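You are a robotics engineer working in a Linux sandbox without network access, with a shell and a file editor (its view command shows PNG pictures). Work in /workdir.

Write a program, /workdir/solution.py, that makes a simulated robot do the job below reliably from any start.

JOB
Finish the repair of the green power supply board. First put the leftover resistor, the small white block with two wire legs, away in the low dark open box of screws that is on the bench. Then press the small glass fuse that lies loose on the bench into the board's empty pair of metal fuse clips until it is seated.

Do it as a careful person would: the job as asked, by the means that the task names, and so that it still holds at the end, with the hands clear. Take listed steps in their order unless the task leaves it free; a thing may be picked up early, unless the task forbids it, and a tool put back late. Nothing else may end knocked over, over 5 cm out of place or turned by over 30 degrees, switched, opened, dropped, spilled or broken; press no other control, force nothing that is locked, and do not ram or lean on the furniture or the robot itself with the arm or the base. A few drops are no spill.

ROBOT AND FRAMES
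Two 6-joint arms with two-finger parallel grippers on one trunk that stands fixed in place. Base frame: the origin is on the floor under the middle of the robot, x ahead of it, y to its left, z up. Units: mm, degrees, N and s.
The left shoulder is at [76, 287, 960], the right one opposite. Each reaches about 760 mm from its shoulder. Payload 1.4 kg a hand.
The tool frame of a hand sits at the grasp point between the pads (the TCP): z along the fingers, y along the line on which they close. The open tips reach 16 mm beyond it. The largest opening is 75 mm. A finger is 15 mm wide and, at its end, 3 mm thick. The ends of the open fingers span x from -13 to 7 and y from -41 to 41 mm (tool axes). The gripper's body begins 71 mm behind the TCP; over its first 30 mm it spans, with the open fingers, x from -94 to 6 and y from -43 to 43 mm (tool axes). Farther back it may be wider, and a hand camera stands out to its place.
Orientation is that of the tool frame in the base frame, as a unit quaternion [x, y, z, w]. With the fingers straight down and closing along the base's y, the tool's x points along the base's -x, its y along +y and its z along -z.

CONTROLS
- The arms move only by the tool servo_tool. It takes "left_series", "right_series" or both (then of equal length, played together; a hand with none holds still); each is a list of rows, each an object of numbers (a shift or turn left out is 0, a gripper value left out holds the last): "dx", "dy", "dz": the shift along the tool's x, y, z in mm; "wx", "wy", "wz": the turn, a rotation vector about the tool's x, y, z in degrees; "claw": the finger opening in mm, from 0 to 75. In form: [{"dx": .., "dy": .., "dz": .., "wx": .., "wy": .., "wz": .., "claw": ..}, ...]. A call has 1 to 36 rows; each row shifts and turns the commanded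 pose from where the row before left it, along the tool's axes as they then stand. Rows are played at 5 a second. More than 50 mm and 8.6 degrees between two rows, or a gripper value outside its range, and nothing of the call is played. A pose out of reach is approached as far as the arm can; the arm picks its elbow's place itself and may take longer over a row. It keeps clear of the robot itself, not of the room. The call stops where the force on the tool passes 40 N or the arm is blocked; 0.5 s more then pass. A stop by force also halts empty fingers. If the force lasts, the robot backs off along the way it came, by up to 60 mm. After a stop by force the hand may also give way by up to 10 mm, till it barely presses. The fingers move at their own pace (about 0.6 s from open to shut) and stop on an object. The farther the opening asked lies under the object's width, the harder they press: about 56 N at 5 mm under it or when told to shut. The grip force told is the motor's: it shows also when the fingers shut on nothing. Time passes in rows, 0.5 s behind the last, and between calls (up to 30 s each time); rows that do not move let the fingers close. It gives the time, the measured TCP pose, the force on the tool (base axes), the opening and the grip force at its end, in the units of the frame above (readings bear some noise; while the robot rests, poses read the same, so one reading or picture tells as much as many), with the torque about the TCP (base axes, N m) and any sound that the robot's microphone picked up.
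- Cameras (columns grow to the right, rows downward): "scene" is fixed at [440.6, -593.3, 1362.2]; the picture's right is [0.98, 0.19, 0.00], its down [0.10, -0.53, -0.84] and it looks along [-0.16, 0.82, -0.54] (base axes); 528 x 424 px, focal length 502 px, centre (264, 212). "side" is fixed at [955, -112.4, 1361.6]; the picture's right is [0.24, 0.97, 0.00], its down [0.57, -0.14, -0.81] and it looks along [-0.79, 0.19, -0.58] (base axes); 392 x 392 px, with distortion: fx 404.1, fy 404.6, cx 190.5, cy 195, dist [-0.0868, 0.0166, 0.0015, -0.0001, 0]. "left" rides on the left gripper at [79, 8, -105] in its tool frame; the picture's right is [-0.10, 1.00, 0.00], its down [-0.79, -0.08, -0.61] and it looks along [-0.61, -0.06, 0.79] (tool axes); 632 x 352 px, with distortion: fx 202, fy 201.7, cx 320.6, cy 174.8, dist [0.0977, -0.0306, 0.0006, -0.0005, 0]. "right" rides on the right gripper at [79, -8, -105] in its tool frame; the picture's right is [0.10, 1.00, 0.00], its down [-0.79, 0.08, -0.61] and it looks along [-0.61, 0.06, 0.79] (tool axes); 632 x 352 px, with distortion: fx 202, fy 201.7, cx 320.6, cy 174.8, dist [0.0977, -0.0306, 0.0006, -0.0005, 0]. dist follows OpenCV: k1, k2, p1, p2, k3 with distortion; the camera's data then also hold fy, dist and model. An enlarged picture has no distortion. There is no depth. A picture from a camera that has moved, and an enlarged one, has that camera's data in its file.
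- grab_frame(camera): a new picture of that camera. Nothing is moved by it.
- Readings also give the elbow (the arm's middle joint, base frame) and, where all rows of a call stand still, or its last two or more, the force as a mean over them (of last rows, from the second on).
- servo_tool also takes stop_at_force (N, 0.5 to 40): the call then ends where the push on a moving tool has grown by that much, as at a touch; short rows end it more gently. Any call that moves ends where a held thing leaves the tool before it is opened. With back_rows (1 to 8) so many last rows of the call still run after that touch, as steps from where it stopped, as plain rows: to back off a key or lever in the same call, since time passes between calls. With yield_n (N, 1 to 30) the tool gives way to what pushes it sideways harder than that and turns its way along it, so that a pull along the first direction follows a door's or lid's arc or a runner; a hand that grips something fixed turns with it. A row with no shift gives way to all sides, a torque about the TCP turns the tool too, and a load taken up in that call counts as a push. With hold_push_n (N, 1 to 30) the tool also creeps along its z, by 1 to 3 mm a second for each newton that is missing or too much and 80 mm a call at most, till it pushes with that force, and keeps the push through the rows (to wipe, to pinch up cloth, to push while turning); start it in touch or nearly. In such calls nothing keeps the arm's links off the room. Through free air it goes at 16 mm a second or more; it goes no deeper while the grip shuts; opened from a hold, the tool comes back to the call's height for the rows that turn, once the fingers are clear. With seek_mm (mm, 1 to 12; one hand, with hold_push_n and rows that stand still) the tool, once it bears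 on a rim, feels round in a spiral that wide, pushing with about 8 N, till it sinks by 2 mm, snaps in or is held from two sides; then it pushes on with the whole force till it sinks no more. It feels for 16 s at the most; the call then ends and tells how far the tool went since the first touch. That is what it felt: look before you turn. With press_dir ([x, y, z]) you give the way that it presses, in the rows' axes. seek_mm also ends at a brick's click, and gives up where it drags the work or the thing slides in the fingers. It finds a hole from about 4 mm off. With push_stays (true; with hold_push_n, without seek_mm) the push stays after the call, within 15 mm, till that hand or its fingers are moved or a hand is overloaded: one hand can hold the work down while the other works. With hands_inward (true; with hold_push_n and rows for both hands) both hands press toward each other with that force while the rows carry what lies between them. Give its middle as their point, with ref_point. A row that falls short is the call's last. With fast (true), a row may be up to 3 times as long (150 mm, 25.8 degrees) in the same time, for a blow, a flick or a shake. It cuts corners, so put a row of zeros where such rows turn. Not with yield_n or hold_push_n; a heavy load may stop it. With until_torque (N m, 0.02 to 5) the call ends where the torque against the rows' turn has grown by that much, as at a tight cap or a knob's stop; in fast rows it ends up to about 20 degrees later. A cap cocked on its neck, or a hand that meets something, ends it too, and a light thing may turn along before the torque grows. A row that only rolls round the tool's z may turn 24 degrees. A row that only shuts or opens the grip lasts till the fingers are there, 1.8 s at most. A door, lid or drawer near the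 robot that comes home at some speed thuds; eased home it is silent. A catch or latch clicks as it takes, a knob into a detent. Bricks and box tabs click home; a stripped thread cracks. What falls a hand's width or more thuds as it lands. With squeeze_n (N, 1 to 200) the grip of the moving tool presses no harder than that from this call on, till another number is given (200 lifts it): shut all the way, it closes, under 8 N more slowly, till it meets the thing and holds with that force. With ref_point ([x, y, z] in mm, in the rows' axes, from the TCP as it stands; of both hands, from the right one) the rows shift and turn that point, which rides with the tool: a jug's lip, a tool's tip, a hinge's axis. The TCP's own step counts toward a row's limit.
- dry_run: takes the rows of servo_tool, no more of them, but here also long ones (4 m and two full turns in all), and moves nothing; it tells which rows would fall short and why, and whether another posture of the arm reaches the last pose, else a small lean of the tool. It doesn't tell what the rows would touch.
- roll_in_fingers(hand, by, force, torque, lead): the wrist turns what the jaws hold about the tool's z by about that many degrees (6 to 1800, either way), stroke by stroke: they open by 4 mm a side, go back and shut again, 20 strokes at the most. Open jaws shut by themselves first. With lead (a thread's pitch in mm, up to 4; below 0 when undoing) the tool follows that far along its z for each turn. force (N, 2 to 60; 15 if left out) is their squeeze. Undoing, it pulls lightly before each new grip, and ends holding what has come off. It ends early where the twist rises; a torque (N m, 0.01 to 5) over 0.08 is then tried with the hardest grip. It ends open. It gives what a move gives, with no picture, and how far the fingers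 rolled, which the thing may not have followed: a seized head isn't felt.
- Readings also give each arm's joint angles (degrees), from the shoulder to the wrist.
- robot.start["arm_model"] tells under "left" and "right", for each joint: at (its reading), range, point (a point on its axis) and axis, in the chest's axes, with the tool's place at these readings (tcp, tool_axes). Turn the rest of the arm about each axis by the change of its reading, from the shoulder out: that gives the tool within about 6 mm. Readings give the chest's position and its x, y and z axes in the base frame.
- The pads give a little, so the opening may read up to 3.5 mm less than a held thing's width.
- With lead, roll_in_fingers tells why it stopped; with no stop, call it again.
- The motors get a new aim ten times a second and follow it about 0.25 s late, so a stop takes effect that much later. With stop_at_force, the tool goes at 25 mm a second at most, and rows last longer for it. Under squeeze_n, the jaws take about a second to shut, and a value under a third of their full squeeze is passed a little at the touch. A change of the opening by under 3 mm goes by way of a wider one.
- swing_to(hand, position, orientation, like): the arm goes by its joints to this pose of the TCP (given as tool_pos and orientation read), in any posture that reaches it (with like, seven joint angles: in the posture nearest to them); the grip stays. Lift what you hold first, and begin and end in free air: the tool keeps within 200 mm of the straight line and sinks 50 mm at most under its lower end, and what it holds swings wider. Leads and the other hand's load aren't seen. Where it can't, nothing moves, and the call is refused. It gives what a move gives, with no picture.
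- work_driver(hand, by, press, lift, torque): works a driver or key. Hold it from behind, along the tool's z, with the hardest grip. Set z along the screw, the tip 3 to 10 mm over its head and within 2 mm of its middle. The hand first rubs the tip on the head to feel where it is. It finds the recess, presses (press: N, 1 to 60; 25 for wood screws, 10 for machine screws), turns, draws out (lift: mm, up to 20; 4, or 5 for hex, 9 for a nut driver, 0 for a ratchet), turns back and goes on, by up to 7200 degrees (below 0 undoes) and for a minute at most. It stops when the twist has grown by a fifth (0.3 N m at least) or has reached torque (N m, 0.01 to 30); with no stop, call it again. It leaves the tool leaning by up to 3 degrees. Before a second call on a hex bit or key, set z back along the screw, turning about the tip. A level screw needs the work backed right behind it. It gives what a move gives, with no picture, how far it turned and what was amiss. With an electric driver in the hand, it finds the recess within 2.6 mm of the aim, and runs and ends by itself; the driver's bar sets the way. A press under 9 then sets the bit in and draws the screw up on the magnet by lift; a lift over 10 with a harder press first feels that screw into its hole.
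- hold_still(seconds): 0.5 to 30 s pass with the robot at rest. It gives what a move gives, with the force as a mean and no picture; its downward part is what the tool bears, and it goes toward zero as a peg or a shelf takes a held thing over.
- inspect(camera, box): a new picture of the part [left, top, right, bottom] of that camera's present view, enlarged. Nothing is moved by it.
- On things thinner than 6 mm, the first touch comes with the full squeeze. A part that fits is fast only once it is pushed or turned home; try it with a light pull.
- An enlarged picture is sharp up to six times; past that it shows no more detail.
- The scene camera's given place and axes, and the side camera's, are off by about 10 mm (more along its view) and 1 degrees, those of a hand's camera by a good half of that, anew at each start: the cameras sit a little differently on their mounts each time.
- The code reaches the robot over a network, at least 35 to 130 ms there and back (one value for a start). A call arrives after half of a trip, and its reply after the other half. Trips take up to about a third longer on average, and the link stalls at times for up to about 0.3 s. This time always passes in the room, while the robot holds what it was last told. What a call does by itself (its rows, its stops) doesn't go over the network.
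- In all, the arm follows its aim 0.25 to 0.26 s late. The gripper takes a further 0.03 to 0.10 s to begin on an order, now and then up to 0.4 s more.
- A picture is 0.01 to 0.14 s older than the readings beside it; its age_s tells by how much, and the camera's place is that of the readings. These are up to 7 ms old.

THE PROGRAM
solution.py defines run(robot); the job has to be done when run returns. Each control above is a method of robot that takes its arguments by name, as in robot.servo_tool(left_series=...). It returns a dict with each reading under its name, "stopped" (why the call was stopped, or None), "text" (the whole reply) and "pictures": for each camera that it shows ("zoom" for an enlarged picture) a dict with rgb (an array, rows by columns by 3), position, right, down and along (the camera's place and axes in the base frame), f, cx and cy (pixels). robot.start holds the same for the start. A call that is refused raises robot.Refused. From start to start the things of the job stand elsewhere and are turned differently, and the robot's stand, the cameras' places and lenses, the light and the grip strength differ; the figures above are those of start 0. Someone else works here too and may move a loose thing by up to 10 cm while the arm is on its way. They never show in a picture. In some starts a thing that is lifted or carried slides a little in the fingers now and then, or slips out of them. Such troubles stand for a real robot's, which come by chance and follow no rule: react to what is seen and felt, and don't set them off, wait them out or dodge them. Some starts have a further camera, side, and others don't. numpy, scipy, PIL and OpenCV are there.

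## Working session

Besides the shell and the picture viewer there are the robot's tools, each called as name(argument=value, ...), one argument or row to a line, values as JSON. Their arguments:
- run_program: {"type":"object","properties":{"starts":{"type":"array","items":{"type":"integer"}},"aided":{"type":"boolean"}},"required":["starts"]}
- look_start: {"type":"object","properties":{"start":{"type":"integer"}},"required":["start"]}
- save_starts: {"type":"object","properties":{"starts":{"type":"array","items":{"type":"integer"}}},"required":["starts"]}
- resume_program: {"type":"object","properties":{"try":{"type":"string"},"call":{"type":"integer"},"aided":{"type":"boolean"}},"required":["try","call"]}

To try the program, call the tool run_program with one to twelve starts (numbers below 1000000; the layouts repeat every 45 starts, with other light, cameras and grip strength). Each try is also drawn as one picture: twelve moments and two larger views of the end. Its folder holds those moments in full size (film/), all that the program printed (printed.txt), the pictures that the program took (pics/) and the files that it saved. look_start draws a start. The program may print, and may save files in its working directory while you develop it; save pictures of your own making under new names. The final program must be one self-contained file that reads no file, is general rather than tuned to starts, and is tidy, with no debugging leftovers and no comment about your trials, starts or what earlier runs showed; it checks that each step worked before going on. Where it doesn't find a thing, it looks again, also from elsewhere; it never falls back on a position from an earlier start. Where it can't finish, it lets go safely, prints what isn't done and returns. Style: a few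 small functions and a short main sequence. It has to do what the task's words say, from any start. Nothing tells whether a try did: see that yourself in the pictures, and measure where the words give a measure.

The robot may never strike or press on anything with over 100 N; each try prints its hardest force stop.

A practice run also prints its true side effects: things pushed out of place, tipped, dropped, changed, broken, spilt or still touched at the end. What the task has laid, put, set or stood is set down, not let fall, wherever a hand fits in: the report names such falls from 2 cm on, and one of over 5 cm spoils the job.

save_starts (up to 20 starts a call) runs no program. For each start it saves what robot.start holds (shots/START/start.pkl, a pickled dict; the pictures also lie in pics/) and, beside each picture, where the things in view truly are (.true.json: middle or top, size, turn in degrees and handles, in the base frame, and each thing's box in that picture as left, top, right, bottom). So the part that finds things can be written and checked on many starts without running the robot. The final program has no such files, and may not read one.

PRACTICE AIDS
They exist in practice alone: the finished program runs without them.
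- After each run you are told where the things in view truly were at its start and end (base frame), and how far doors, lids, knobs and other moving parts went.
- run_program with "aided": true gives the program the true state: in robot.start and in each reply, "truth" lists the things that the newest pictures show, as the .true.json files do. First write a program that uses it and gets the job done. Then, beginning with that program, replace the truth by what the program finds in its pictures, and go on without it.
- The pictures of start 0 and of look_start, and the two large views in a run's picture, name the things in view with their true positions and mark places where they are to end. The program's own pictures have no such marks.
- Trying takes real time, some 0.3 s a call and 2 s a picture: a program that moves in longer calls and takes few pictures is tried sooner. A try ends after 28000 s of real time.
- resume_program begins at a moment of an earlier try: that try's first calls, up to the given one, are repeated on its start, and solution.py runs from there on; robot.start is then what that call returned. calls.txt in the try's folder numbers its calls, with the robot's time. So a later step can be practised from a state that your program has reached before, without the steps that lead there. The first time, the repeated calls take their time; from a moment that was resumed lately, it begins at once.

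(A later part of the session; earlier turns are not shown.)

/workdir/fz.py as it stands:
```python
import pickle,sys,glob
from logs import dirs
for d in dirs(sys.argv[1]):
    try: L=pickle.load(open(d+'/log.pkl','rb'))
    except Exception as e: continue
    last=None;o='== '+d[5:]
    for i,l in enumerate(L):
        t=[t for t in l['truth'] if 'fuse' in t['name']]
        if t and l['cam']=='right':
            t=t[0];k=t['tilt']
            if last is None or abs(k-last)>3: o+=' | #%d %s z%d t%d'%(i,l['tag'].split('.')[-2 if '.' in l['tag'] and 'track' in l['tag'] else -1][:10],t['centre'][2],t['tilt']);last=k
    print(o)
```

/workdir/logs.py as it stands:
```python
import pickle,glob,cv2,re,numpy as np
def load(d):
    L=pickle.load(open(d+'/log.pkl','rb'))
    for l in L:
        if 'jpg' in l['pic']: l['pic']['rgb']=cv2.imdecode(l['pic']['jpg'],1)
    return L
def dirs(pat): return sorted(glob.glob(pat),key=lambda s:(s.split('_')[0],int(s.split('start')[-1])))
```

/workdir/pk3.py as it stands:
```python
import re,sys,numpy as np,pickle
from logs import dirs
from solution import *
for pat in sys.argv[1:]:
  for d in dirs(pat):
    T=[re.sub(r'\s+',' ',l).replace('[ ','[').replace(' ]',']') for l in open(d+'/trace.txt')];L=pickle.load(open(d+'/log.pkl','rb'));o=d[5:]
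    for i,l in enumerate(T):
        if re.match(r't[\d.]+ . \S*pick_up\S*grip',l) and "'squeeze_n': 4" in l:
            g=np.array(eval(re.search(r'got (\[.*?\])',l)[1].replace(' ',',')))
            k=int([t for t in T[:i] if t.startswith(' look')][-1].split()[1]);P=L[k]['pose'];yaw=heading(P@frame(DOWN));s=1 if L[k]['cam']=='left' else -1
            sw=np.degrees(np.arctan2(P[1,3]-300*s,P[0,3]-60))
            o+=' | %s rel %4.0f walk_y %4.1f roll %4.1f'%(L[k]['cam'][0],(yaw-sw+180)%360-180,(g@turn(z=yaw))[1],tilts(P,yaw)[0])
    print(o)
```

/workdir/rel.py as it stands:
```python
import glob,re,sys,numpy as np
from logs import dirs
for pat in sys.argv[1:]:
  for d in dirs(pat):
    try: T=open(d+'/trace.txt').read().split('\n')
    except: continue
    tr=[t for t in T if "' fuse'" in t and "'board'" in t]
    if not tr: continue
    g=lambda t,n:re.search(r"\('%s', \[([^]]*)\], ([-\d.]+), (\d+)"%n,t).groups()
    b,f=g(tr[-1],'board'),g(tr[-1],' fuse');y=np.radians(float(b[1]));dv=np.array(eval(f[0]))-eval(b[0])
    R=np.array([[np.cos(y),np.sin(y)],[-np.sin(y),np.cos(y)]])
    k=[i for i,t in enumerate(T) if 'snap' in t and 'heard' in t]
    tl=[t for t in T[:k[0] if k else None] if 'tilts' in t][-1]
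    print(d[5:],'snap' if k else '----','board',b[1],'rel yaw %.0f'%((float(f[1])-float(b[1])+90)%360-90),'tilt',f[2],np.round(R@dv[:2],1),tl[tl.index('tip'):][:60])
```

```bash
cd /workdir; cat src/c_board.py src/d_arm.py
```

```text
# The pale solder dots of the circuit board. Origin: between the clips on the board's face; x along the fuse.
DOTS = np.array([
    (-69.01, 37.78), (-67.37, 8.94), (-65.59, 41.50), (-64.01, 7.64), (-61.47, 6.22), (-58.21, 41.44),
    (-53.56, 41.05), (-51.36, 3.81), (-45.99, 34.40), (-45.70, 32.06), (-44.92, -5.70), (-44.60, 67.30),
    (-43.28, 99.27), (-42.27, 81.76), (-38.54, 18.47), (-38.24, 99.28), (-37.96, 83.41), (-37.93, 30.43),
    (-24.98, 103.16), (-23.62, 107.62), (-18.95, -5.12), (-18.50, 18.49), (-11.18, 88.06), (-8.39, 13.06),
    (-4.01, 98.60), (-3.14, -3.57), (6.34, 19.24), (13.49, 85.17), (14.38, 79.29), (23.40, 28.85),
    (25.37, 42.99), (25.84, 6.38), (27.44, 11.98), (27.89, 37.60), (28.56, 92.16), (28.74, 68.09),
    (29.80, 107.14), (30.49, -2.76), (31.22, 97.99), (32.56, 65.22), (33.10, 72.69), (33.37, 14.04),
    (40.08, 23.12)])
BOARD_MIDDLE = frame(place=(-14, 52, 0))
BOARD_HEIGHT = BENCH + 35


def mapped(warp, points):
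    return cv2.perspectiveTransform(np.array(points, float).reshape(1, -1, 2), warp)[0]


def round_dots(view, plane, size):
    """The pixels of small pale discs on a plane."""
    image, warp = view.flat(plane, size, 5)
    shade = blur(np.log(image[..., 0] + 8), .8)
    disc = np.float32(5.25 - np.hypot(*np.mgrid[-8:9, -8:9])).clip(0, 1)
    like = np.pad(cv2.matchTemplate(shade, disc, cv2.TM_CCOEFF_NORMED), 8)
    y, x = np.nonzero((like == cv2.dilate(like, np.ones((7, 7)))) & (like > .62) & (blur(shade, 2) - blur(shade, 6) > .06))
    peaks = [p + (before - after) / (2 * (before + after) - 4 * like[y, x] - 1e-9) for p, before, after in (
        (x, like[y, x - 1], like[y, x + 1]), (y, like[y - 1, x], like[y + 1, x]))]
    return mapped(warp, np.transpose(peaks)[np.argsort(-like[y, x])[:90]]) if len(x) else np.zeros((0, 2))


def on_board(view, board, pixels):
    return mapped(inv((view.matrix @ board)[:, [0, 1, 3]]), pixels)


def match_dots(seen, most_turn, most_shift):
    """Guesses which of DOTS are which of the seen points, from the similarities that explain most of them."""
    known, found = DOTS @ [1, 1j], seen @ [1, 1j]
    i, j = np.nonzero(np.triu(abs(abs(known[:, None] - known) - 27) < 17))
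    k, m = np.nonzero(abs(abs(found[:, None] - found) - 29) < 20)
    factors = (found[m] - found[k]) / (known[j] - known[i])[:, None]
    u, v = np.nonzero((abs(abs(factors) - 1) < .12) & (abs(np.angle(factors, deg=True)) <= most_turn))
    shifts = found[k[v]] - factors[u, v] * known[i[u]]
    placed = (factors[u, v, None] * known + shifts[:, None])[abs(shifts) < most_shift]
    gaps, partners = cKDTree(seen).query(np.dstack([placed.real, placed.imag]), distance_upper_bound=1.5)
    order = np.argsort(-(1 - (gaps / 1.5) ** 2).clip(0).sum(1))
    return [(np.nonzero(gaps[n] < 1.5)[0], partners[n][gaps[n] < 1.5]) for n in order[:30]]


def settle_match(view, pixels, i, j):
    for gate in (1.5, 1.5, 1, .6, .35):
        if len(set(i)) < 5:
            return None, 0
        pairs = np.c_[DOTS[i], np.zeros(len(i))], pixels[j], view.lens, None
        _, spin, shift = cv2.solvePnP(*pairs, flags=cv2.SOLVEPNP_SQPNP)
        spin, shift = cv2.solvePnPRefineLM(*pairs, spin, shift)
        board = view.camera @ frame(cv2.Rodrigues(spin)[0], shift.ravel())
        i, j = np.nonzero(norm(DOTS[:, None] - on_board(view, board, pixels), axis=2) < gate)
    return board, len(i) if board[2, 2] > .97 else 0


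def fit_board(view, board, most_turn=10, most_shift=25):
    """The pose of the clips from the board's dots, and how many dots agree with it."""
    for limits in ((most_turn, most_shift), (10, 25)):
        pixels = round_dots(view, board @ BOARD_MIDDLE, (175, 155) if limits[0] < 90 else (240, 240))
        matches = match_dots(on_board(view, board, pixels), *limits) if len(pixels) > 5 else []
        pose, count = max((settle_match(view, pixels, *match) for match in matches),
                          key=lambda found: found[1], default=(None, 0))
        if not count:
            break
        board = pose
    return board, count


def greenish(red, green):
    return green > 1.07 * red + .005


def green_patch(red, green, blue, inside):
    return blur(greenish(red, green), 30) - .03

# ---------------------------------------------------------------- moving

def told_camera(picture):
    axes = Rotation.from_matrix(np.transpose([picture[key] for key in ('right', 'down', 'along')]))
    return frame(axes.as_matrix(), picture['position'])


def tilts(pose, yaw):
    """Roll, pitch and twist of a hand against one that points straight down at this heading."""
    return Rotation.from_matrix(turn(z=-yaw) @ pose[:3, :3] @ DOWN).as_euler('XYZ', degrees=True)


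class Arm:
    """One arm with its camera. It moves by its readings (told) and sees by those less their known tilt (pose)."""
    JOINTS = [0, 1, 3, 4, 5, 6]
    LEAST_ELBOW = 33    # a straighter arm cannot be steered

    def __init__(self, robot, side):
        self.robot, self.side, self.out = robot, side, 1 if side == 'left' else -1
        self.held, self.bare_spot, self.snapped, self.tilt = None, None, False, np.zeros(3)
        self.model = {key: np.array(value, float) for key, value in robot.start['arm_model'][side].items()}
        self.chest = np.array(robot.start['chest position'])
        self.picture = robot.start['pictures'][side]
        self.read(robot.start)
        self.told_mount = self.mount = inv(self.told) @ told_camera(self.picture)

    def read(self, reply):
        self.told = frame(Rotation.from_quat(reply[self.side + '_orientation']).as_matrix(),
                          reply[self.side + '_tool_pos'])
        self.joints = np.array(reply[self.side + '_joint angles'])[self.JOINTS]
        self.opening = reply[self.side + '_opening']
        for sound in re.findall(r'\b(snap|pop)\b', reply['text']):
            self.snapped = sound == 'snap'
        return reply

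    def swivel(self, place):
        return np.degrees(np.arctan2(*(place - self.model['point'][0])[1::-1]))

    def true(self, told):
        return frame(turn(*turn(z=self.swivel(at(told))) @ self.tilt) @ told[:3, :3], at(told))

    @property
    def pose(self):
        return self.true(self.told)

    @property
    def tip(self):
        return at(self.pose, TIP)

    @property
    def yaw(self):
        return heading(self.pose @ frame(DOWN))

    @property
    def outward(self):
        return turn(z=self.swivel(self.tip))[:, 0]

    def level_by(self, seen):
        """Learn the tilt of the readings from the seen pose of something level; gives that pose anew."""
        in_hand = inv(self.pose) @ seen
        self.tilt += np.degrees(np.cross(seen[:3, 2], UP)) @ turn(z=self.swivel(at(self.told)))
        return self.pose @ in_hand

    def look(self, point, zoom):
        """An enlarged picture about a point."""
        picture = self.picture
        lens = np.array([[picture['f'], 0, picture['cx']], [0, picture['f'], picture['cy']], [0, 0, 1]])
        ray = at(inv(self.pose @ self.mount), point)
        ray[2] = max(ray[2], .6 * norm(ray[:2]))
        middle = cv2.projectPoints(ray[None], np.zeros(3), np.zeros(3), lens, np.array(picture['dist']))[0].ravel()
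        size = np.array(picture['rgb'].shape[1::-1])
        half = size / zoom / 2
        middle = middle.clip(half, size - half)
        reply = self.robot.inspect(camera=self.side, box=np.r_[middle - half, middle + half].tolist())
        self.told = told_camera(reply['pictures']['zoom']) @ inv(self.told_mount)
        return View(reply['pictures']['zoom'], self.pose @ self.mount)

    def forward(self, joints):
        """What the tool's pose reads at these joint angles."""
        model = self.model
        rotation, place = model['tool_axes'].T, model['tcp']
        for i, angle in reversed(list(zip(self.JOINTS, joints))):
            swing = cv2.Rodrigues(unit(model['axis'][i]) * np.radians(angle - model['at'][i]))[0]
            rotation, place = swing @ rotation, swing @ (place - model['point'][i]) + model['point'][i]
        return frame(rotation, place + self.chest)

    def solve(self, place, yaw, lean, point=TIP):
        """Joints that put a point of the hand at a place, as near as they can to a heading and lean."""
        def misfit(joints):
            pose = self.true(self.forward(joints))
            return np.r_[at(pose, point) - place, (tilts(pose, yaw) + (0, lean, 0)) * (.3, .2, 1)]

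        low, high = (self.model['range'][self.JOINTS] + (5, -5)).T
        low[2], swivel = self.LEAST_ELBOW, self.swivel(place)
        wrist = np.clip((swivel - yaw + 180) % 360 - 180, -100, 100)
        result = least_squares(misfit, [-self.out * swivel, 50, 60, 55, 90, -self.out * wrist], bounds=(low, high), max_nfev=60)
        return result.x, norm(result.fun)

    def easiest(self, place, yaw, lean):
        """The heading along an axis that the arm can best take there, and the lean that it then has."""
        postures = [(*self.solve(place, either, lean), either) for either in (yaw, yaw + 180)]
        joints, _, yaw = min(postures, key=lambda posture: posture[1] + abs(posture[0][5]) / 30)
        return yaw, -tilts(self.true(self.forward(joints)), yaw)[1]

    def play(self, poses, claw=None, **options):
        rows = []
        for before, after in zip([self.told] + poses, poses):
            step = inv(before) @ after
            rows.append(dict(zip(('dx', 'dy', 'dz', 'wx', 'wy', 'wz'), np.r_[at(step), angles(step[:3, :3])].tolist())))
            if claw is not None:
                rows[-1]['claw'] = float(claw)
        for first in range(0, len(rows), 36):
            try:
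                reply = self.read(self.robot.servo_tool(**{self.side + '_series': rows[first:first + 36]}, **options))
            except self.robot.Refused as refusal:
                raise Trouble(refusal)
            if self.held is not None and (self.opening < 2.5 or 'left the tool' in reply['text']):
                self.held = None
                raise Trouble('the part slipped out of the fingers')
            if reply['stopped']:
                raise Trouble(reply['stopped'])

    def shift(self, offset):
        parts = np.linspace(0, 1, int(norm(offset) / 25) + 2)[1:]
        self.play([frame(place=np.multiply(offset, part)) @ self.told for part in parts])

    def go(self, place, yaw, lean, point=TIP, claw=None):
        """Go to a posture joint by joint, never lower than its lower end."""
        joints, _ = self.solve(np.array(place, float), yaw, lean, point)
        lowest = min(self.forward(joints)[2, 3], self.told[2, 3])
        for count in range(1, 80):
            poses = [self.forward(step) for step in np.linspace(self.joints, joints, count + 1)[1:]]
            for pose in poses:
                pose[2, 3] = max(pose[2, 3], lowest)
            steps = [inv(before) @ after for before, after in zip([self.told] + poses, poses)]
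            if all(norm(at(step)) < 35 and norm(angles(step[:3, :3])) < 8 for step in steps):
                break
        self.play(poses, claw)

    def stroke(self, way, depth):
        """One quick move to a touch, a push beyond it and back; slanted inward, as the soft joints give way outward."""
        touch, push = frame(place=way) @ self.told, -depth * (UP + .55 * self.outward)
        self.play([frame(place=part * push) @ touch for part in (0, 1, 1, 1, .65, .3)])

    def grip(self, claw, **options):
        self.play([self.told] * 4, claw, **options)

    def close_on(self):
        for squeeze in (4, 20):
            self.grip(0, squeeze_n=squeeze)

    def in_hand(self, place):
        """The pose in the hand of something that lies level at this place, once it is between the shut fingers."""
        pitch = tilts(self.pose, self.yaw)[1]
        return frame(turn(y=-pitch) @ DOWN, at(inv(self.pose), place) * (1, 0, 1))

    def let_go(self, claw, rise):
        self.held = None
        self.grip(claw)
        self.lift(self.tip[2] + rise)

    def touch_down(self, seconds):
        """Creep down to a touch, then unload the soft joints, so that the fingers can move without dragging."""
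        self.play([self.told] * int(5 * seconds), hold_push_n=3, press_dir=(-self.told[2, :3]).tolist())
        self.shift(7.5 * UP)

    def lift(self, height):
        """With a bent elbow, friction draws the hand inward as it starts upward, so it is sent outward first."""
        if self.tip[2] < height - 4:
            self.shift(14 * UP + np.clip((self.joints[2] - 38) / 4, 0, 4.5) * self.outward)
        for _ in range(8):
            if self.tip[2] < height - 4:
                self.shift(UP * max(height - self.tip[2], 8))

    def rise(self):
        """Straight up out of whatever is round the fingers, then over everything, leaning if need be."""
        self.lift(BENCH + 75)
        if self.tip[2] < BENCH + 105:
            self.go(np.r_[self.tip[:2], BENCH + 120], self.yaw, -tilts(self.pose, self.yaw)[1])

    def lower(self, error, gap, until=lambda: False):
        """Step down to a gap over a target, or onto what is in the way, steering by error(); gives what is left of it.

        The joints' play allows no step back up."""
        heights = []
        while True:
            miss = error()
            heights.append(self.tip[2])
            if -miss[2] < gap or until() or len(heights) > 6 and heights[-6] - heights[-1] < 3:
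                return miss
            self.shift(np.r_[.6 * miss[:2], -np.clip((-miss[2] - gap) / 4, 3, 12)])
```

```bash
cd /workdir; cat src/e_things.py src/f_job.py; cat src/hooks.py
```

```text
# ---------------------------------------------------------------- the things

class Thing:
    """Something on the bench, with the pose at which the hand's camera saw it last (None once it is lost)."""
    VIEWPOINTS = [(0, 0), (70, 70), (70, -70), (0, 140), (0, -140), (-70, 0)]
    GRIP_TURN = 0

    def __init__(self, arm):
        self.arm, self.pose = arm, None
        self.viewpoints = list(np.add(self.AREA, self.VIEWPOINTS))

    def search(self):
        """Look from one place after another; the next search begins at the next one."""
        for _ in self.viewpoints:
            x, y = self.viewpoints[0]
            self.viewpoints = self.viewpoints[1:] + self.viewpoints[:1]
            self.arm.rise()
            self.arm.go((x, y, BENCH + 190), 0, 0)
            self.pose = self.find(self.arm.look((x + 30, y, BENCH), 2))
            if self.pose is not None:
                return
        raise Trouble(f'the {self.NAME} is not to be seen')

    def locate(self):
        if self.pose is None:
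            self.search()
        return self.pose

    def keep(self, pose, sure):
        self.pose = pose if sure else None
        if not sure:
            raise Trouble(f'the {self.NAME} is not where it was')

    def approach(self, heights, lean, point=TIP, claw=None):
        """Come down over the thing, lined up with it and looking again at each height; gives the heading."""
        place = at(self.locate())
        yaw = self.arm.easiest(place, heading(self.pose) + self.GRIP_TURN, lean)[0]
        self.arm.rise()
        for height in heights:
            self.arm.go(at(self.pose) + height * UP, yaw, lean, point, claw)
            self.track(25 if height > 55 else 10)
            yaw = nearest(heading(self.pose) + self.GRIP_TURN, yaw)
        return yaw


class Box(Thing):
    NAME, AREA, RIM = 'box', (400, 220), BENCH + 52

    def find(self, wide):
        fits = []
        for spot in spots(wide, self.RIM - 22, dark_patch, 2):
            view = self.arm.look(spot, 2.5)
            for yaw in range(0, 180, 30):
                pose, mark = view.fit(BOX, frame(turn(z=yaw), spot + 22 * UP), 25, 20, (5, 5, 25))
                fits.append((view.at_height(self.RIM, pose), mark))
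        return best_of(fits, .56)

    def track(self, reach=12):
        view = self.arm.look(at(self.pose), 1.5)
        pose, mark = view.fit(BOX, self.pose, max(reach, 12), 12, (6, 6, 8))
        self.keep(view.at_height(self.RIM, pose), mark > .4)


class Board(Thing):
    NAME, AREA = 'board', (380, -60)

    def find(self, wide):
        for spot in spots(wide, BOARD_HEIGHT, green_patch, 2):
            pose, count = fit_board(self.arm.look(spot, 3.5), frame(place=spot) @ inv(BOARD_MIDDLE), 180, 150)
            if count >= 12:
                return self.arm.level_by(pose)

    def track(self, reach=10):
        pose, count = fit_board(self.arm.look(at(self.pose, (0, 22, 0)), 2.2), self.pose, 10, reach + 15)
        self.keep(pose, count >= (7 if norm(at(pose) - at(self.pose)) < 4 else 9))

    def lean(self):
        """How far the hand has to lean to reach the clips."""
        return self.arm.easiest(at(self.locate()), heading(self.pose), LEAN)[1]

    def way_to_clips(self, point, behind=0):
        """From a point of the hand to the middle of the clips, or so far behind it; measured anew."""
        self.track()
        way = -turn(z=heading(self.pose)) @ at(inv(self.pose) @ self.arm.pose, point)
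        return way - turn(z=self.arm.yaw) @ (behind, 0, 0)

    def tip_height(self):
        return at(inv(self.pose), self.arm.tip)[2]


class Part(Thing):
    floor = BENCH

    def find(self, wide):
        fits = []
        for spot in spots(wide, BENCH + self.RADIUS, lone_speck, 6):
            fits.append(self.arm.look(spot, 6).fit(self.FAR, frame(place=spot), 9, 25, (0, 5, 90)))
            if fits[-1][1] > .42:
                break
        return best_of(fits, .3)

    def track(self, reach=5):
        """Close to the fingers and in their shadow, a weak match leaves the pose as it is."""
        view = self.arm.look(at(self.pose), 4 if reach > 10 or self.RADIUS > 4 else 6)
        pose, mark = view.fit(self.FAR if reach > 10 else self.NEAR, self.pose, reach, 15, (0, 6, max(reach / 2, 4)))
        if mark > .28 or self.arm.tip[2] > self.floor + 25:
            self.keep(view.at_height(self.floor + self.RADIUS, pose), mark > .2)


class Resistor(Part):
    NAME, AREA, FAR, NEAR = 'resistor', (330, 140), RESISTOR, RESISTOR
    RADIUS, WIDTH, OPENING, PLAY = 4.5, 10, 21, 2


class Fuse(Part):
    NAME, AREA, FAR, NEAR = 'fuse', (370, -170), FUSE, GLASS
    RADIUS, WIDTH, OPENING, PLAY = 2.6, 5.2, 14, .9


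class FuseByItsEnds(Fuse):
    GRIP_TURN, WIDTH, OPENING, PLAY = 90, 20, 36, 2.5


def best_of(fits, least):
    pose, mark = max(fits, key=lambda found: found[1], default=(None, 0))
    return pose if mark > least else None


# ---------------------------------------------------------------- the job

def calibrate(arm):
    """Find where the camera sits on the hand, from the fingertips seen against bare bench."""
    for y in (430, 330, 500):
        arm.go((410, arm.out * y, BENCH + 105), 0, 0, claw=55)
        view, model = arm.look(arm.tip, 5), Shape(finger_shape(arm.opening))
        tips, _ = view.fit(model, arm.pose @ frame(place=TIP), 16, 22, (0, 0, 2))
        tips, mark = view.fit(model, tips, 1, 2, (0, 0, 1))
        if mark > .72:
            arm.mount = frame(place=TIP) @ inv(tips) @ view.camera
            arm.bare_spot = np.array([440, arm.out * y, BENCH])
            return
    raise Trouble('the fingertips are not to be seen')


def pick_up(arm, part, lean, behind):
    """Set the fingers' corners on the bench, so far behind the part's middle, and close them."""
    def error(reach=5):
        part.track(reach)
        return at(part.pose) - turn(z=yaw) @ (behind, drag, part.RADIUS) - arm.tip

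    def set_down(gap):
        arm.lower(error, gap)
        arm.touch_down(2)
        part.floor = arm.tip[2]
        return error(8) @ turn(z=yaw)

    yaw, drag = part.approach((110, 55), lean, claw=part.OPENING + 10), 0
    if abs(set_down(8)[1]) < 2:    # a first touch tells where the bench is and how closing fingers drag the hand aside
        before = arm.tip
        arm.grip(part.OPENING)
        drag = np.clip((arm.tip - before) @ turn(z=yaw)[:, 1], -1.2, 1.2)
    for slack in (1, 1, 1.2, 1.4, 1.7, 2):
        arm.lift(part.floor + 24)
        arm.grip(part.OPENING)
        along, across, _ = set_down(3)
        if abs(along) < slack * part.RADIUS / 2 and abs(across) < slack * part.PLAY:
            break
    else:
        raise Trouble(f'the fingers do not get round the {part.NAME}')
    held, part.pose = arm.in_hand(at(part.pose)), None
    arm.close_on()
    if abs(arm.opening - part.WIDTH + 1.1) > 1:
        arm.grip(part.OPENING)
        raise Trouble(f'the fingers did not get the {part.NAME}')
    arm.held = held
    arm.lift(part.floor + 25)


def put_down(arm, yaw=25, pitch=0):
    """Lay what the hand holds on the bare bench, level or pitched; gives its pose there."""
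    arm.rise()
    for height in (120, 30):
        arm.go(arm.bare_spot + height * UP, yaw, pitch - tilts(inv(arm.held), 0)[1])
    arm.touch_down(4.4)
    pose = frame(turn(z=arm.yaw), at(arm.pose @ arm.held))
    arm.let_go(arm.opening + 10, 28)
    return pose


def put_away_resistor(arm, box, resistor):
    def error():
        box.track()
        return at(box.pose) - at(arm.pose @ arm.held) - turn(z=yaw) @ (3, 0, 0)

    box.locate()
    if arm.held is None:
        pick_up(arm, resistor, 15, 4)
    yaw = box.approach((85, 40), 15, at(arm.held))
    arm.lower(error, 0)
    arm.touch_down(4.4)
    if arm.tip[2] > box.RIM - 15:
        raise Trouble('the resistor does not go down into the box')
    arm.let_go(18, box.RIM + 30 - arm.tip[2])


def room_behind(lean):
    """How far behind the clips' middle the fingers' corners fit between the clips."""
    return 58 / lean


def measure_held(arm):
    """The camera cannot tell whether the fuse sits higher or farther ahead; closing fingers mostly change its height."""
    guess = arm.pose @ arm.held
    view = arm.look(at(guess), 6)
    seen, mark = view.fit(GLASS, guess, 4, 0, (0, 6, 2))
    if mark > .45:
        back, _, above = at(inv(guess), view.eye)
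        raised = guess @ frame(place=UP * np.clip(-.65 * view.onto(guess, seen)[0, 3] * above / back, -2, 2))
        arm.held = inv(arm.pose) @ raised @ frame(place=at(view.onto(raised, seen)))


def lay_in_clips(arm, board, fuse):
    """Bring the fuse in level, and let it go only once it is down between the clips' walls."""
    def error():
        return board.way_to_clips(at(arm.held))

    def fingers_down():
        return board.tip_height() < 5.5

    lean = board.lean()
    if arm.held is None:
        pick_up(arm, fuse, np.clip(27, lean - 6, lean), room_behind(lean) + .5)
    yaw = board.approach((85, 50), LEAN, at(arm.held))
    for _ in range(4):
        arm.lower(error, 28)
        measure_held(arm)
        along, across, height = -arm.lower(error, 7.5, fingers_down) @ turn(z=yaw)
        if (height < 7.5 or fingers_down()) and abs(along) < 2 and abs(across) < np.clip(10.5 - 1.1 * height, .7, 1.7):
            return arm.let_go(15, 28)
        arm.lift(arm.tip[2] + 32)
    fuse.pose = put_down(arm)
    raise Trouble('the fuse does not go down between the clips')


def press_home(arm, board):
    """Press on the glass with the corners of the shut fingers; tells whether the clips snapped.

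    It takes a quick stroke: under a slow push the wrist gives way and the fingers roll the fuse."""
    behind, strokes = room_behind(board.lean()), [20, 28]
    if norm(arm.tip - at(board.pose)) > 60:
        board.approach((85, 50), LEAN)
    arm.grip(0)
    for _ in range(8):
        miss = arm.lower(lambda: board.way_to_clips(TIP, behind), 13, lambda: arm.snapped)
        if norm(miss[:2]) < 1.6 and not arm.snapped:
            arm.stroke(miss * (.6, .6, 1) + 7 * UP, strokes.pop(0))
        arm.lift(arm.tip[2] + 30)
        if arm.snapped or not strokes:
            return arm.snapped
    raise Trouble('the fingers do not get onto the fuse')


def take_from_clips(arm, board):
    """The fingers lean more for this, so that they reach under the fuse's middle and still miss the clips."""
    yaw = board.approach((85, 50), 33, claw=11)
    for _ in range(5):
        along, across, height = -arm.lower(lambda: board.way_to_clips(TIP, 2), 4.6) @ turn(z=yaw)
        if abs(along) < 1.5 and abs(across) < 1.5 and height < 4.6:
            arm.close_on()
            if 2.5 < arm.opening < 5.3:
                arm.held = arm.in_hand(arm.tip + turn(z=yaw) @ (2, 0, 1.5))
                return arm.lift(arm.tip[2] + 28)
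            arm.grip(11)
        arm.lift(arm.tip[2] + 28)
    raise Trouble('the fuse does not come out of the clips')


def roll_fuse(arm, fuse):
    """Take the fuse by its ends and lay it down again an eighth of a turn on."""
    ends = FuseByItsEnds(arm)
    ends.pose, fuse.pose = fuse.pose, None
    persist(pick_up, arm, ends, 2, 5)
    fuse.pose = put_down(arm, arm.yaw, 40) @ frame(turn(z=90))


def seat_fuse(arm, board, fuse):
    """The clips take the fuse only if it comes in level and the right way up, which cannot be seen."""
    for failures in range(18):
        persist(lay_in_clips, arm, board, fuse)
        if persist(press_home, arm, board):
            return
        print('The clips did not snap; taking the fuse out again.')
        with suppress(Trouble):    # a fuse that has got away is looked for on the bench
            persist(take_from_clips, arm, board)
            fuse.pose = put_down(arm)
            if failures:
                roll_fuse(arm, fuse)
    raise Trouble('the fuse does not snap into the clips')


def park(arm):
    if arm.held is not None:
        put_down(arm)
    arm.rise()
    arm.go((250, 400 * arm.out, 1000), 0, 0)


def persist(step, arm, *things):
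    """Try a step till it has worked, going up and clear after each failure."""
    for _ in range(4):
        try:
            return step(arm, *things)
        except Trouble as trouble:
            print(f'Trying again, as {trouble}.')
        with suppress(Trouble):
            arm.rise()
    return step(arm, *things)


def run(robot):
    left, right = Arm(robot, 'left'), Arm(robot, 'right')
    to_do = ['put the resistor in the box', 'seat the fuse']
    try:
        for arm in (left, right):
            if arm.pose[2, 3] < 950:
                arm.shift((-60, 0, 70))
        park(right)
        persist(calibrate, left)
        persist(put_away_resistor, left, Box(left), Resistor(left))
        to_do.pop(0)
        park(left)
        persist(calibrate, right)
        seat_fuse(right, Board(right), Fuse(right))
        to_do.pop(0)
        park(right)
    except Trouble as trouble:
        print(f'Giving up, as {trouble}.')
        for arm in (left, right):
            with suppress(Trouble):
                persist(park, arm)
    print('Not done: ' + ', '.join(to_do) if to_do else 'Done.')


import pickle, sys, time, traceback
np.set_printoptions(precision=1, suppress=True, linewidth=200)
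LOG=[];TRUTH={};ARM=[None]
_out=open('trace.txt','w')
def say(*a):
    print(*a,file=_out,flush=True)
def where(k=2):
    f=sys._getframe(k);n=[]
    while f and f.f_code.co_name not in('run','persist','_run'):
        if f.f_code.co_name not in ('error','<listcomp>','play','look','move','way_to_clips','<lambda>'): n.append(f.f_code.co_name)
        f=f.f_back
    return '.'.join(n[::-1][-3:])
_read=Arm.read
def read(self,reply):
    self.reply=reply;self.F=np.array(reply[self.side+'_ft_force'])
    for t in reply.get('truth') or []: TRUTH[t['name']]=t
    return _read(self,reply)
Arm.read=read
class Spy:
    def __init__(s,r): s.r=r
    def __getattr__(s,n): return getattr(s.r,n)
    def inspect(s,**k): s.last=s.r.inspect(**k);return s.last
_look=Arm.look
def look(self,point,zoom):
    if not isinstance(self.robot,Spy): self.robot=Spy(self.robot)
    v=_look(self,point,zoom);r=self.robot.last;ARM[0]=self
    for t in r.get('truth') or []: TRUTH[t['name']]=t
    if 'heard' in r['text']: say('INSPECT HEARD',r['text'][-200:])
    pic=dict(r['pictures']['zoom']);pic['jpg']=cv2.imencode('.png',pic.pop('rgb'))[1]
    LOG.append(dict(tag=where()+'_'+self.side[0],cam=self.side,pic=pic,pose=self.pose,camera=v.camera,w=self.opening,truth=[t for t in r.get('truth') or [] if any(k in t['name'] for k in('fuse','resistor','screws','supply'))],zoom=zoom,point=point,clock=self.reply['clock'],held=self.held,tilt=self.tilt.copy(),fits=[]))
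    say('  look',len(LOG)-1,LOG[-1]['tag'],np.array(point),zoom,[(t['name'][-5:],t['centre'],t['yaw'],t['tilt']) for t in LOG[-1]['truth']])
    return v
Arm.look=look
_play=Arm.play
def play(self,poses,claw=None,**o):
    p0=at(self.told)
    try: _play(self,poses,claw,**o)
    finally:
        r=self.reply;o.pop('press_dir',0)
        extra=[l for l in r['text'].split('\n') if not l.startswith(('left_','right_','chest','clock','truth')) and 'joints allow' not in l and l.strip()]
        say('t%.1f'%r['clock'],self.side[0],where(),'d',at(poses[-1])-p0,'got',at(self.told)-p0,'tip',self.tip,'F',self.F,'w',self.opening,o or '',('STOP '+r['stopped']) if r['stopped'] else '',' '.join(extra)[:300])
Arm.play=play
_fit=View.fit
def fit(self,model,guess,*a):
    p,m=_fit(self,model,guess,*a);name=[k for k,v in globals().items() if v is model] or ['FINGER']
    LOG[-1]['fits'].append((name[0],guess,a,p,m))
    say('   #%d'%(len(LOG)-1),name[0],'%.2f'%m,at(p),'yaw %.1f'%heading(p),'moved',at(p)-at(guess),'tool',at(inv(ARM[0].pose)@p))
    return p,m
View.fit=fit
_fb=fit_board
def fit_board(view,guess,*a):
    p,n=_fb(view,guess,*a);A=ARM[0];rel=inv(p)@A.pose
    LOG[-1]['fits'].append(('BOARD',guess,a,p,n))
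    say('   #%d'%(len(LOG)-1),'BOARD',n,at(p),'yaw %.1f'%heading(p),'tip',at(rel,TIP),'tilts',tilts(rel,nearest(0,heading(rel@frame(DOWN)))  if abs(heading(rel@frame(DOWN)))<90 else 180),*(('fuse',at(rel@A.held),(rel@A.held)[1:3,0]*57.3) if A.held is not None else ()))
    return p,n
_print=print
def print(*a,**k):
    _print(*a,**k)
    if 'file' not in k: _print('!!',*a,file=_out,flush=True)
_run=run
def run(robot):
    try: _run(robot)
    except Exception: print(traceback.format_exc()[-600:])
    finally: pickle.dump(LOG,open('log.pkl','wb'))
```

```bash
cd /workdir; python fz.py 'runs/055_*' | cut -c1-400; python rel.py 'runs/055_*' | cut -c1-300; python pk3.py 'runs/055_*' | cut -c1-200
```

```text
== 055_start0 | #42 calibrate_ z783 t0 | #111 approach z819 t11 | #124 approach z783 t0 | #177 lower z819 t10 | #200 approach z783 t0 | #224 approach z783 t45 | #327 approach z783 t0
== 055_start27 | #43 calibrate_ z783 t0
== 055_start29 | #46 calibrate_ z783 t0 | #97 approach z914 t15 | #116 lower z819 t0
== 055_start30 | #48 calibrate_ z783 t0 | #89 approach z910 t8 | #107 lower z819 t0 | #177 approach z907 t19 | #195 lower z819 t0
== 055_start31 | #47 search_r z783 t0
== 055_start32 | #42 calibrate_ z783 t0
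== 055_start33 | #42 calibrate_ z783 t0 | #71 approach z913 t4 | #86 lower z819 t0
== 055_start35 | #47 calibrate_ z783 t0
== 055_start36 | #45 calibrate_ z783 t0
== 055_start37 | #43 calibrate_ z783 t0
== 055_start38 | #49 calibrate_ z783 t0
== 055_start39 | #45 calibrate_ z783 t0
055_start0 snap board 40.0 rel yaw 180 tilt 0 [ 14.4 -43.5] tip [-3.3 -0.7 10.7] tilts [ -1.  -21.5  -0.3]
055_start27 snap board -17.0 rel yaw 180 tilt 0 [ 13.4 -44. ] tip [-2.4  0.2 11.7] tilts [  0.4 -24.    0.1]
055_start29 snap board -173.0 rel yaw 0 tilt 0 [ 13.7 -44. ] tip [ 3.9  0.  10.9] tilts [ -1.4 -22.5   0.1]
055_start30 snap board 82.0 rel yaw 181 tilt 0 [ 15.3 -44.3] tip [-2.5 -0.1 10.6] tilts [ -0.9 -23.8   0.3]
055_start31 snap board -73.0 rel yaw 0 tilt 1 [ 13.8 -43.9] tip [ 2.   0.4 12.2] tilts [ -1.6 -22.9  -0.1]
055_start32 snap board -108.0 rel yaw 0 tilt 0 [ 12.  -43.4] tip [ 3.2 -0.7 12.8] tilts [ -1.9 -23.4  -0.5]
055_start33 snap board 64.0 rel yaw 181 tilt 1 [ 14.8 -44. ] tip [-2.6 -1.6 13.1] tilts [  1.6 -22.1  -0.4]
055_start35 snap board -139.0 rel yaw -1 tilt 0 [ 14.4 -44.4] tip [ 3.8 -0.3  8.5] tilts [ -0.4 -21.9  -0.1]
055_start36 snap board -84.0 rel yaw 1 tilt 0 [ 12.5 -43.5] tip [ 2.4 -0.2 12.7] tilts [ -0.3 -23.5  -0.3]
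055_start37 snap board -125.0 rel yaw 0 tilt 0 [ 13.2 -43.3] tip [ 2.  -0.1 12.1] tilts [ -0.4 -23.2  -0.4]
055_start38 snap board -7.0 rel yaw 180 tilt 0 [ 16.5 -44.3] tip [-3.1 -0.2  9. ] tilts [  0.4 -23.    0.1]
055_start39 snap board -155.0 rel yaw 0 tilt 0 [ 13.7 -43.9] tip [ 2.8  0.2 11.1] tilts [ -0.5 -24.2  -0.5]
055_start0 | l rel  -46 walk_y -1.6 roll  0.6 | r rel   71 walk_y  0.9 roll -1.2 | r rel   46 walk_y  0.9 roll -0.3 | r rel  -47 walk_y -0.6 roll -0.0 | r rel   43 walk_y  0.2 roll -0.0 | r rel  -47 w
055_start27 | l rel  -88 walk_y -2.7 roll  1.1 | r rel   71 walk_y  0.8 roll -1.1
055_start29 | l rel   13 walk_y -0.3 roll -0.0 | r rel   71 walk_y  2.6 roll -1.2
055_start30 | l rel   59 walk_y  0.5 roll -0.8 | r rel   70 walk_y  1.2 roll -1.4 | r rel   45 walk_y  2.2 roll -0.2
055_start31 | l rel  -47 walk_y  0.8 roll  0.5 | r rel   80 walk_y -0.0 roll -1.8
055_start32 | l rel   70 walk_y  1.8 roll -0.2 | r rel   78 walk_y -0.1 roll -0.8
055_start33 | l rel    0 walk_y -0.2 roll  0.1 | r rel   75 walk_y  0.6 roll -1.9
055_start35 | l rel  -50 walk_y -2.1 roll  0.7 | r rel   75 walk_y  2.0 roll -0.6
055_start36 | l rel   14 walk_y -1.3 roll -0.1 | r rel   80 walk_y  1.0 roll -0.9
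055_start37 | l rel  -45 walk_y -1.1 roll  0.7 | r rel   74 walk_y  0.8 roll -1.4
055_start38 | l rel  -33 walk_y  0.5 roll  0.1 | r rel   69 walk_y  1.1 roll -0.9
055_start39 | l rel   57 walk_y  1.0 roll  0.0 | r rel   74 walk_y  0.7 roll -1.6
```

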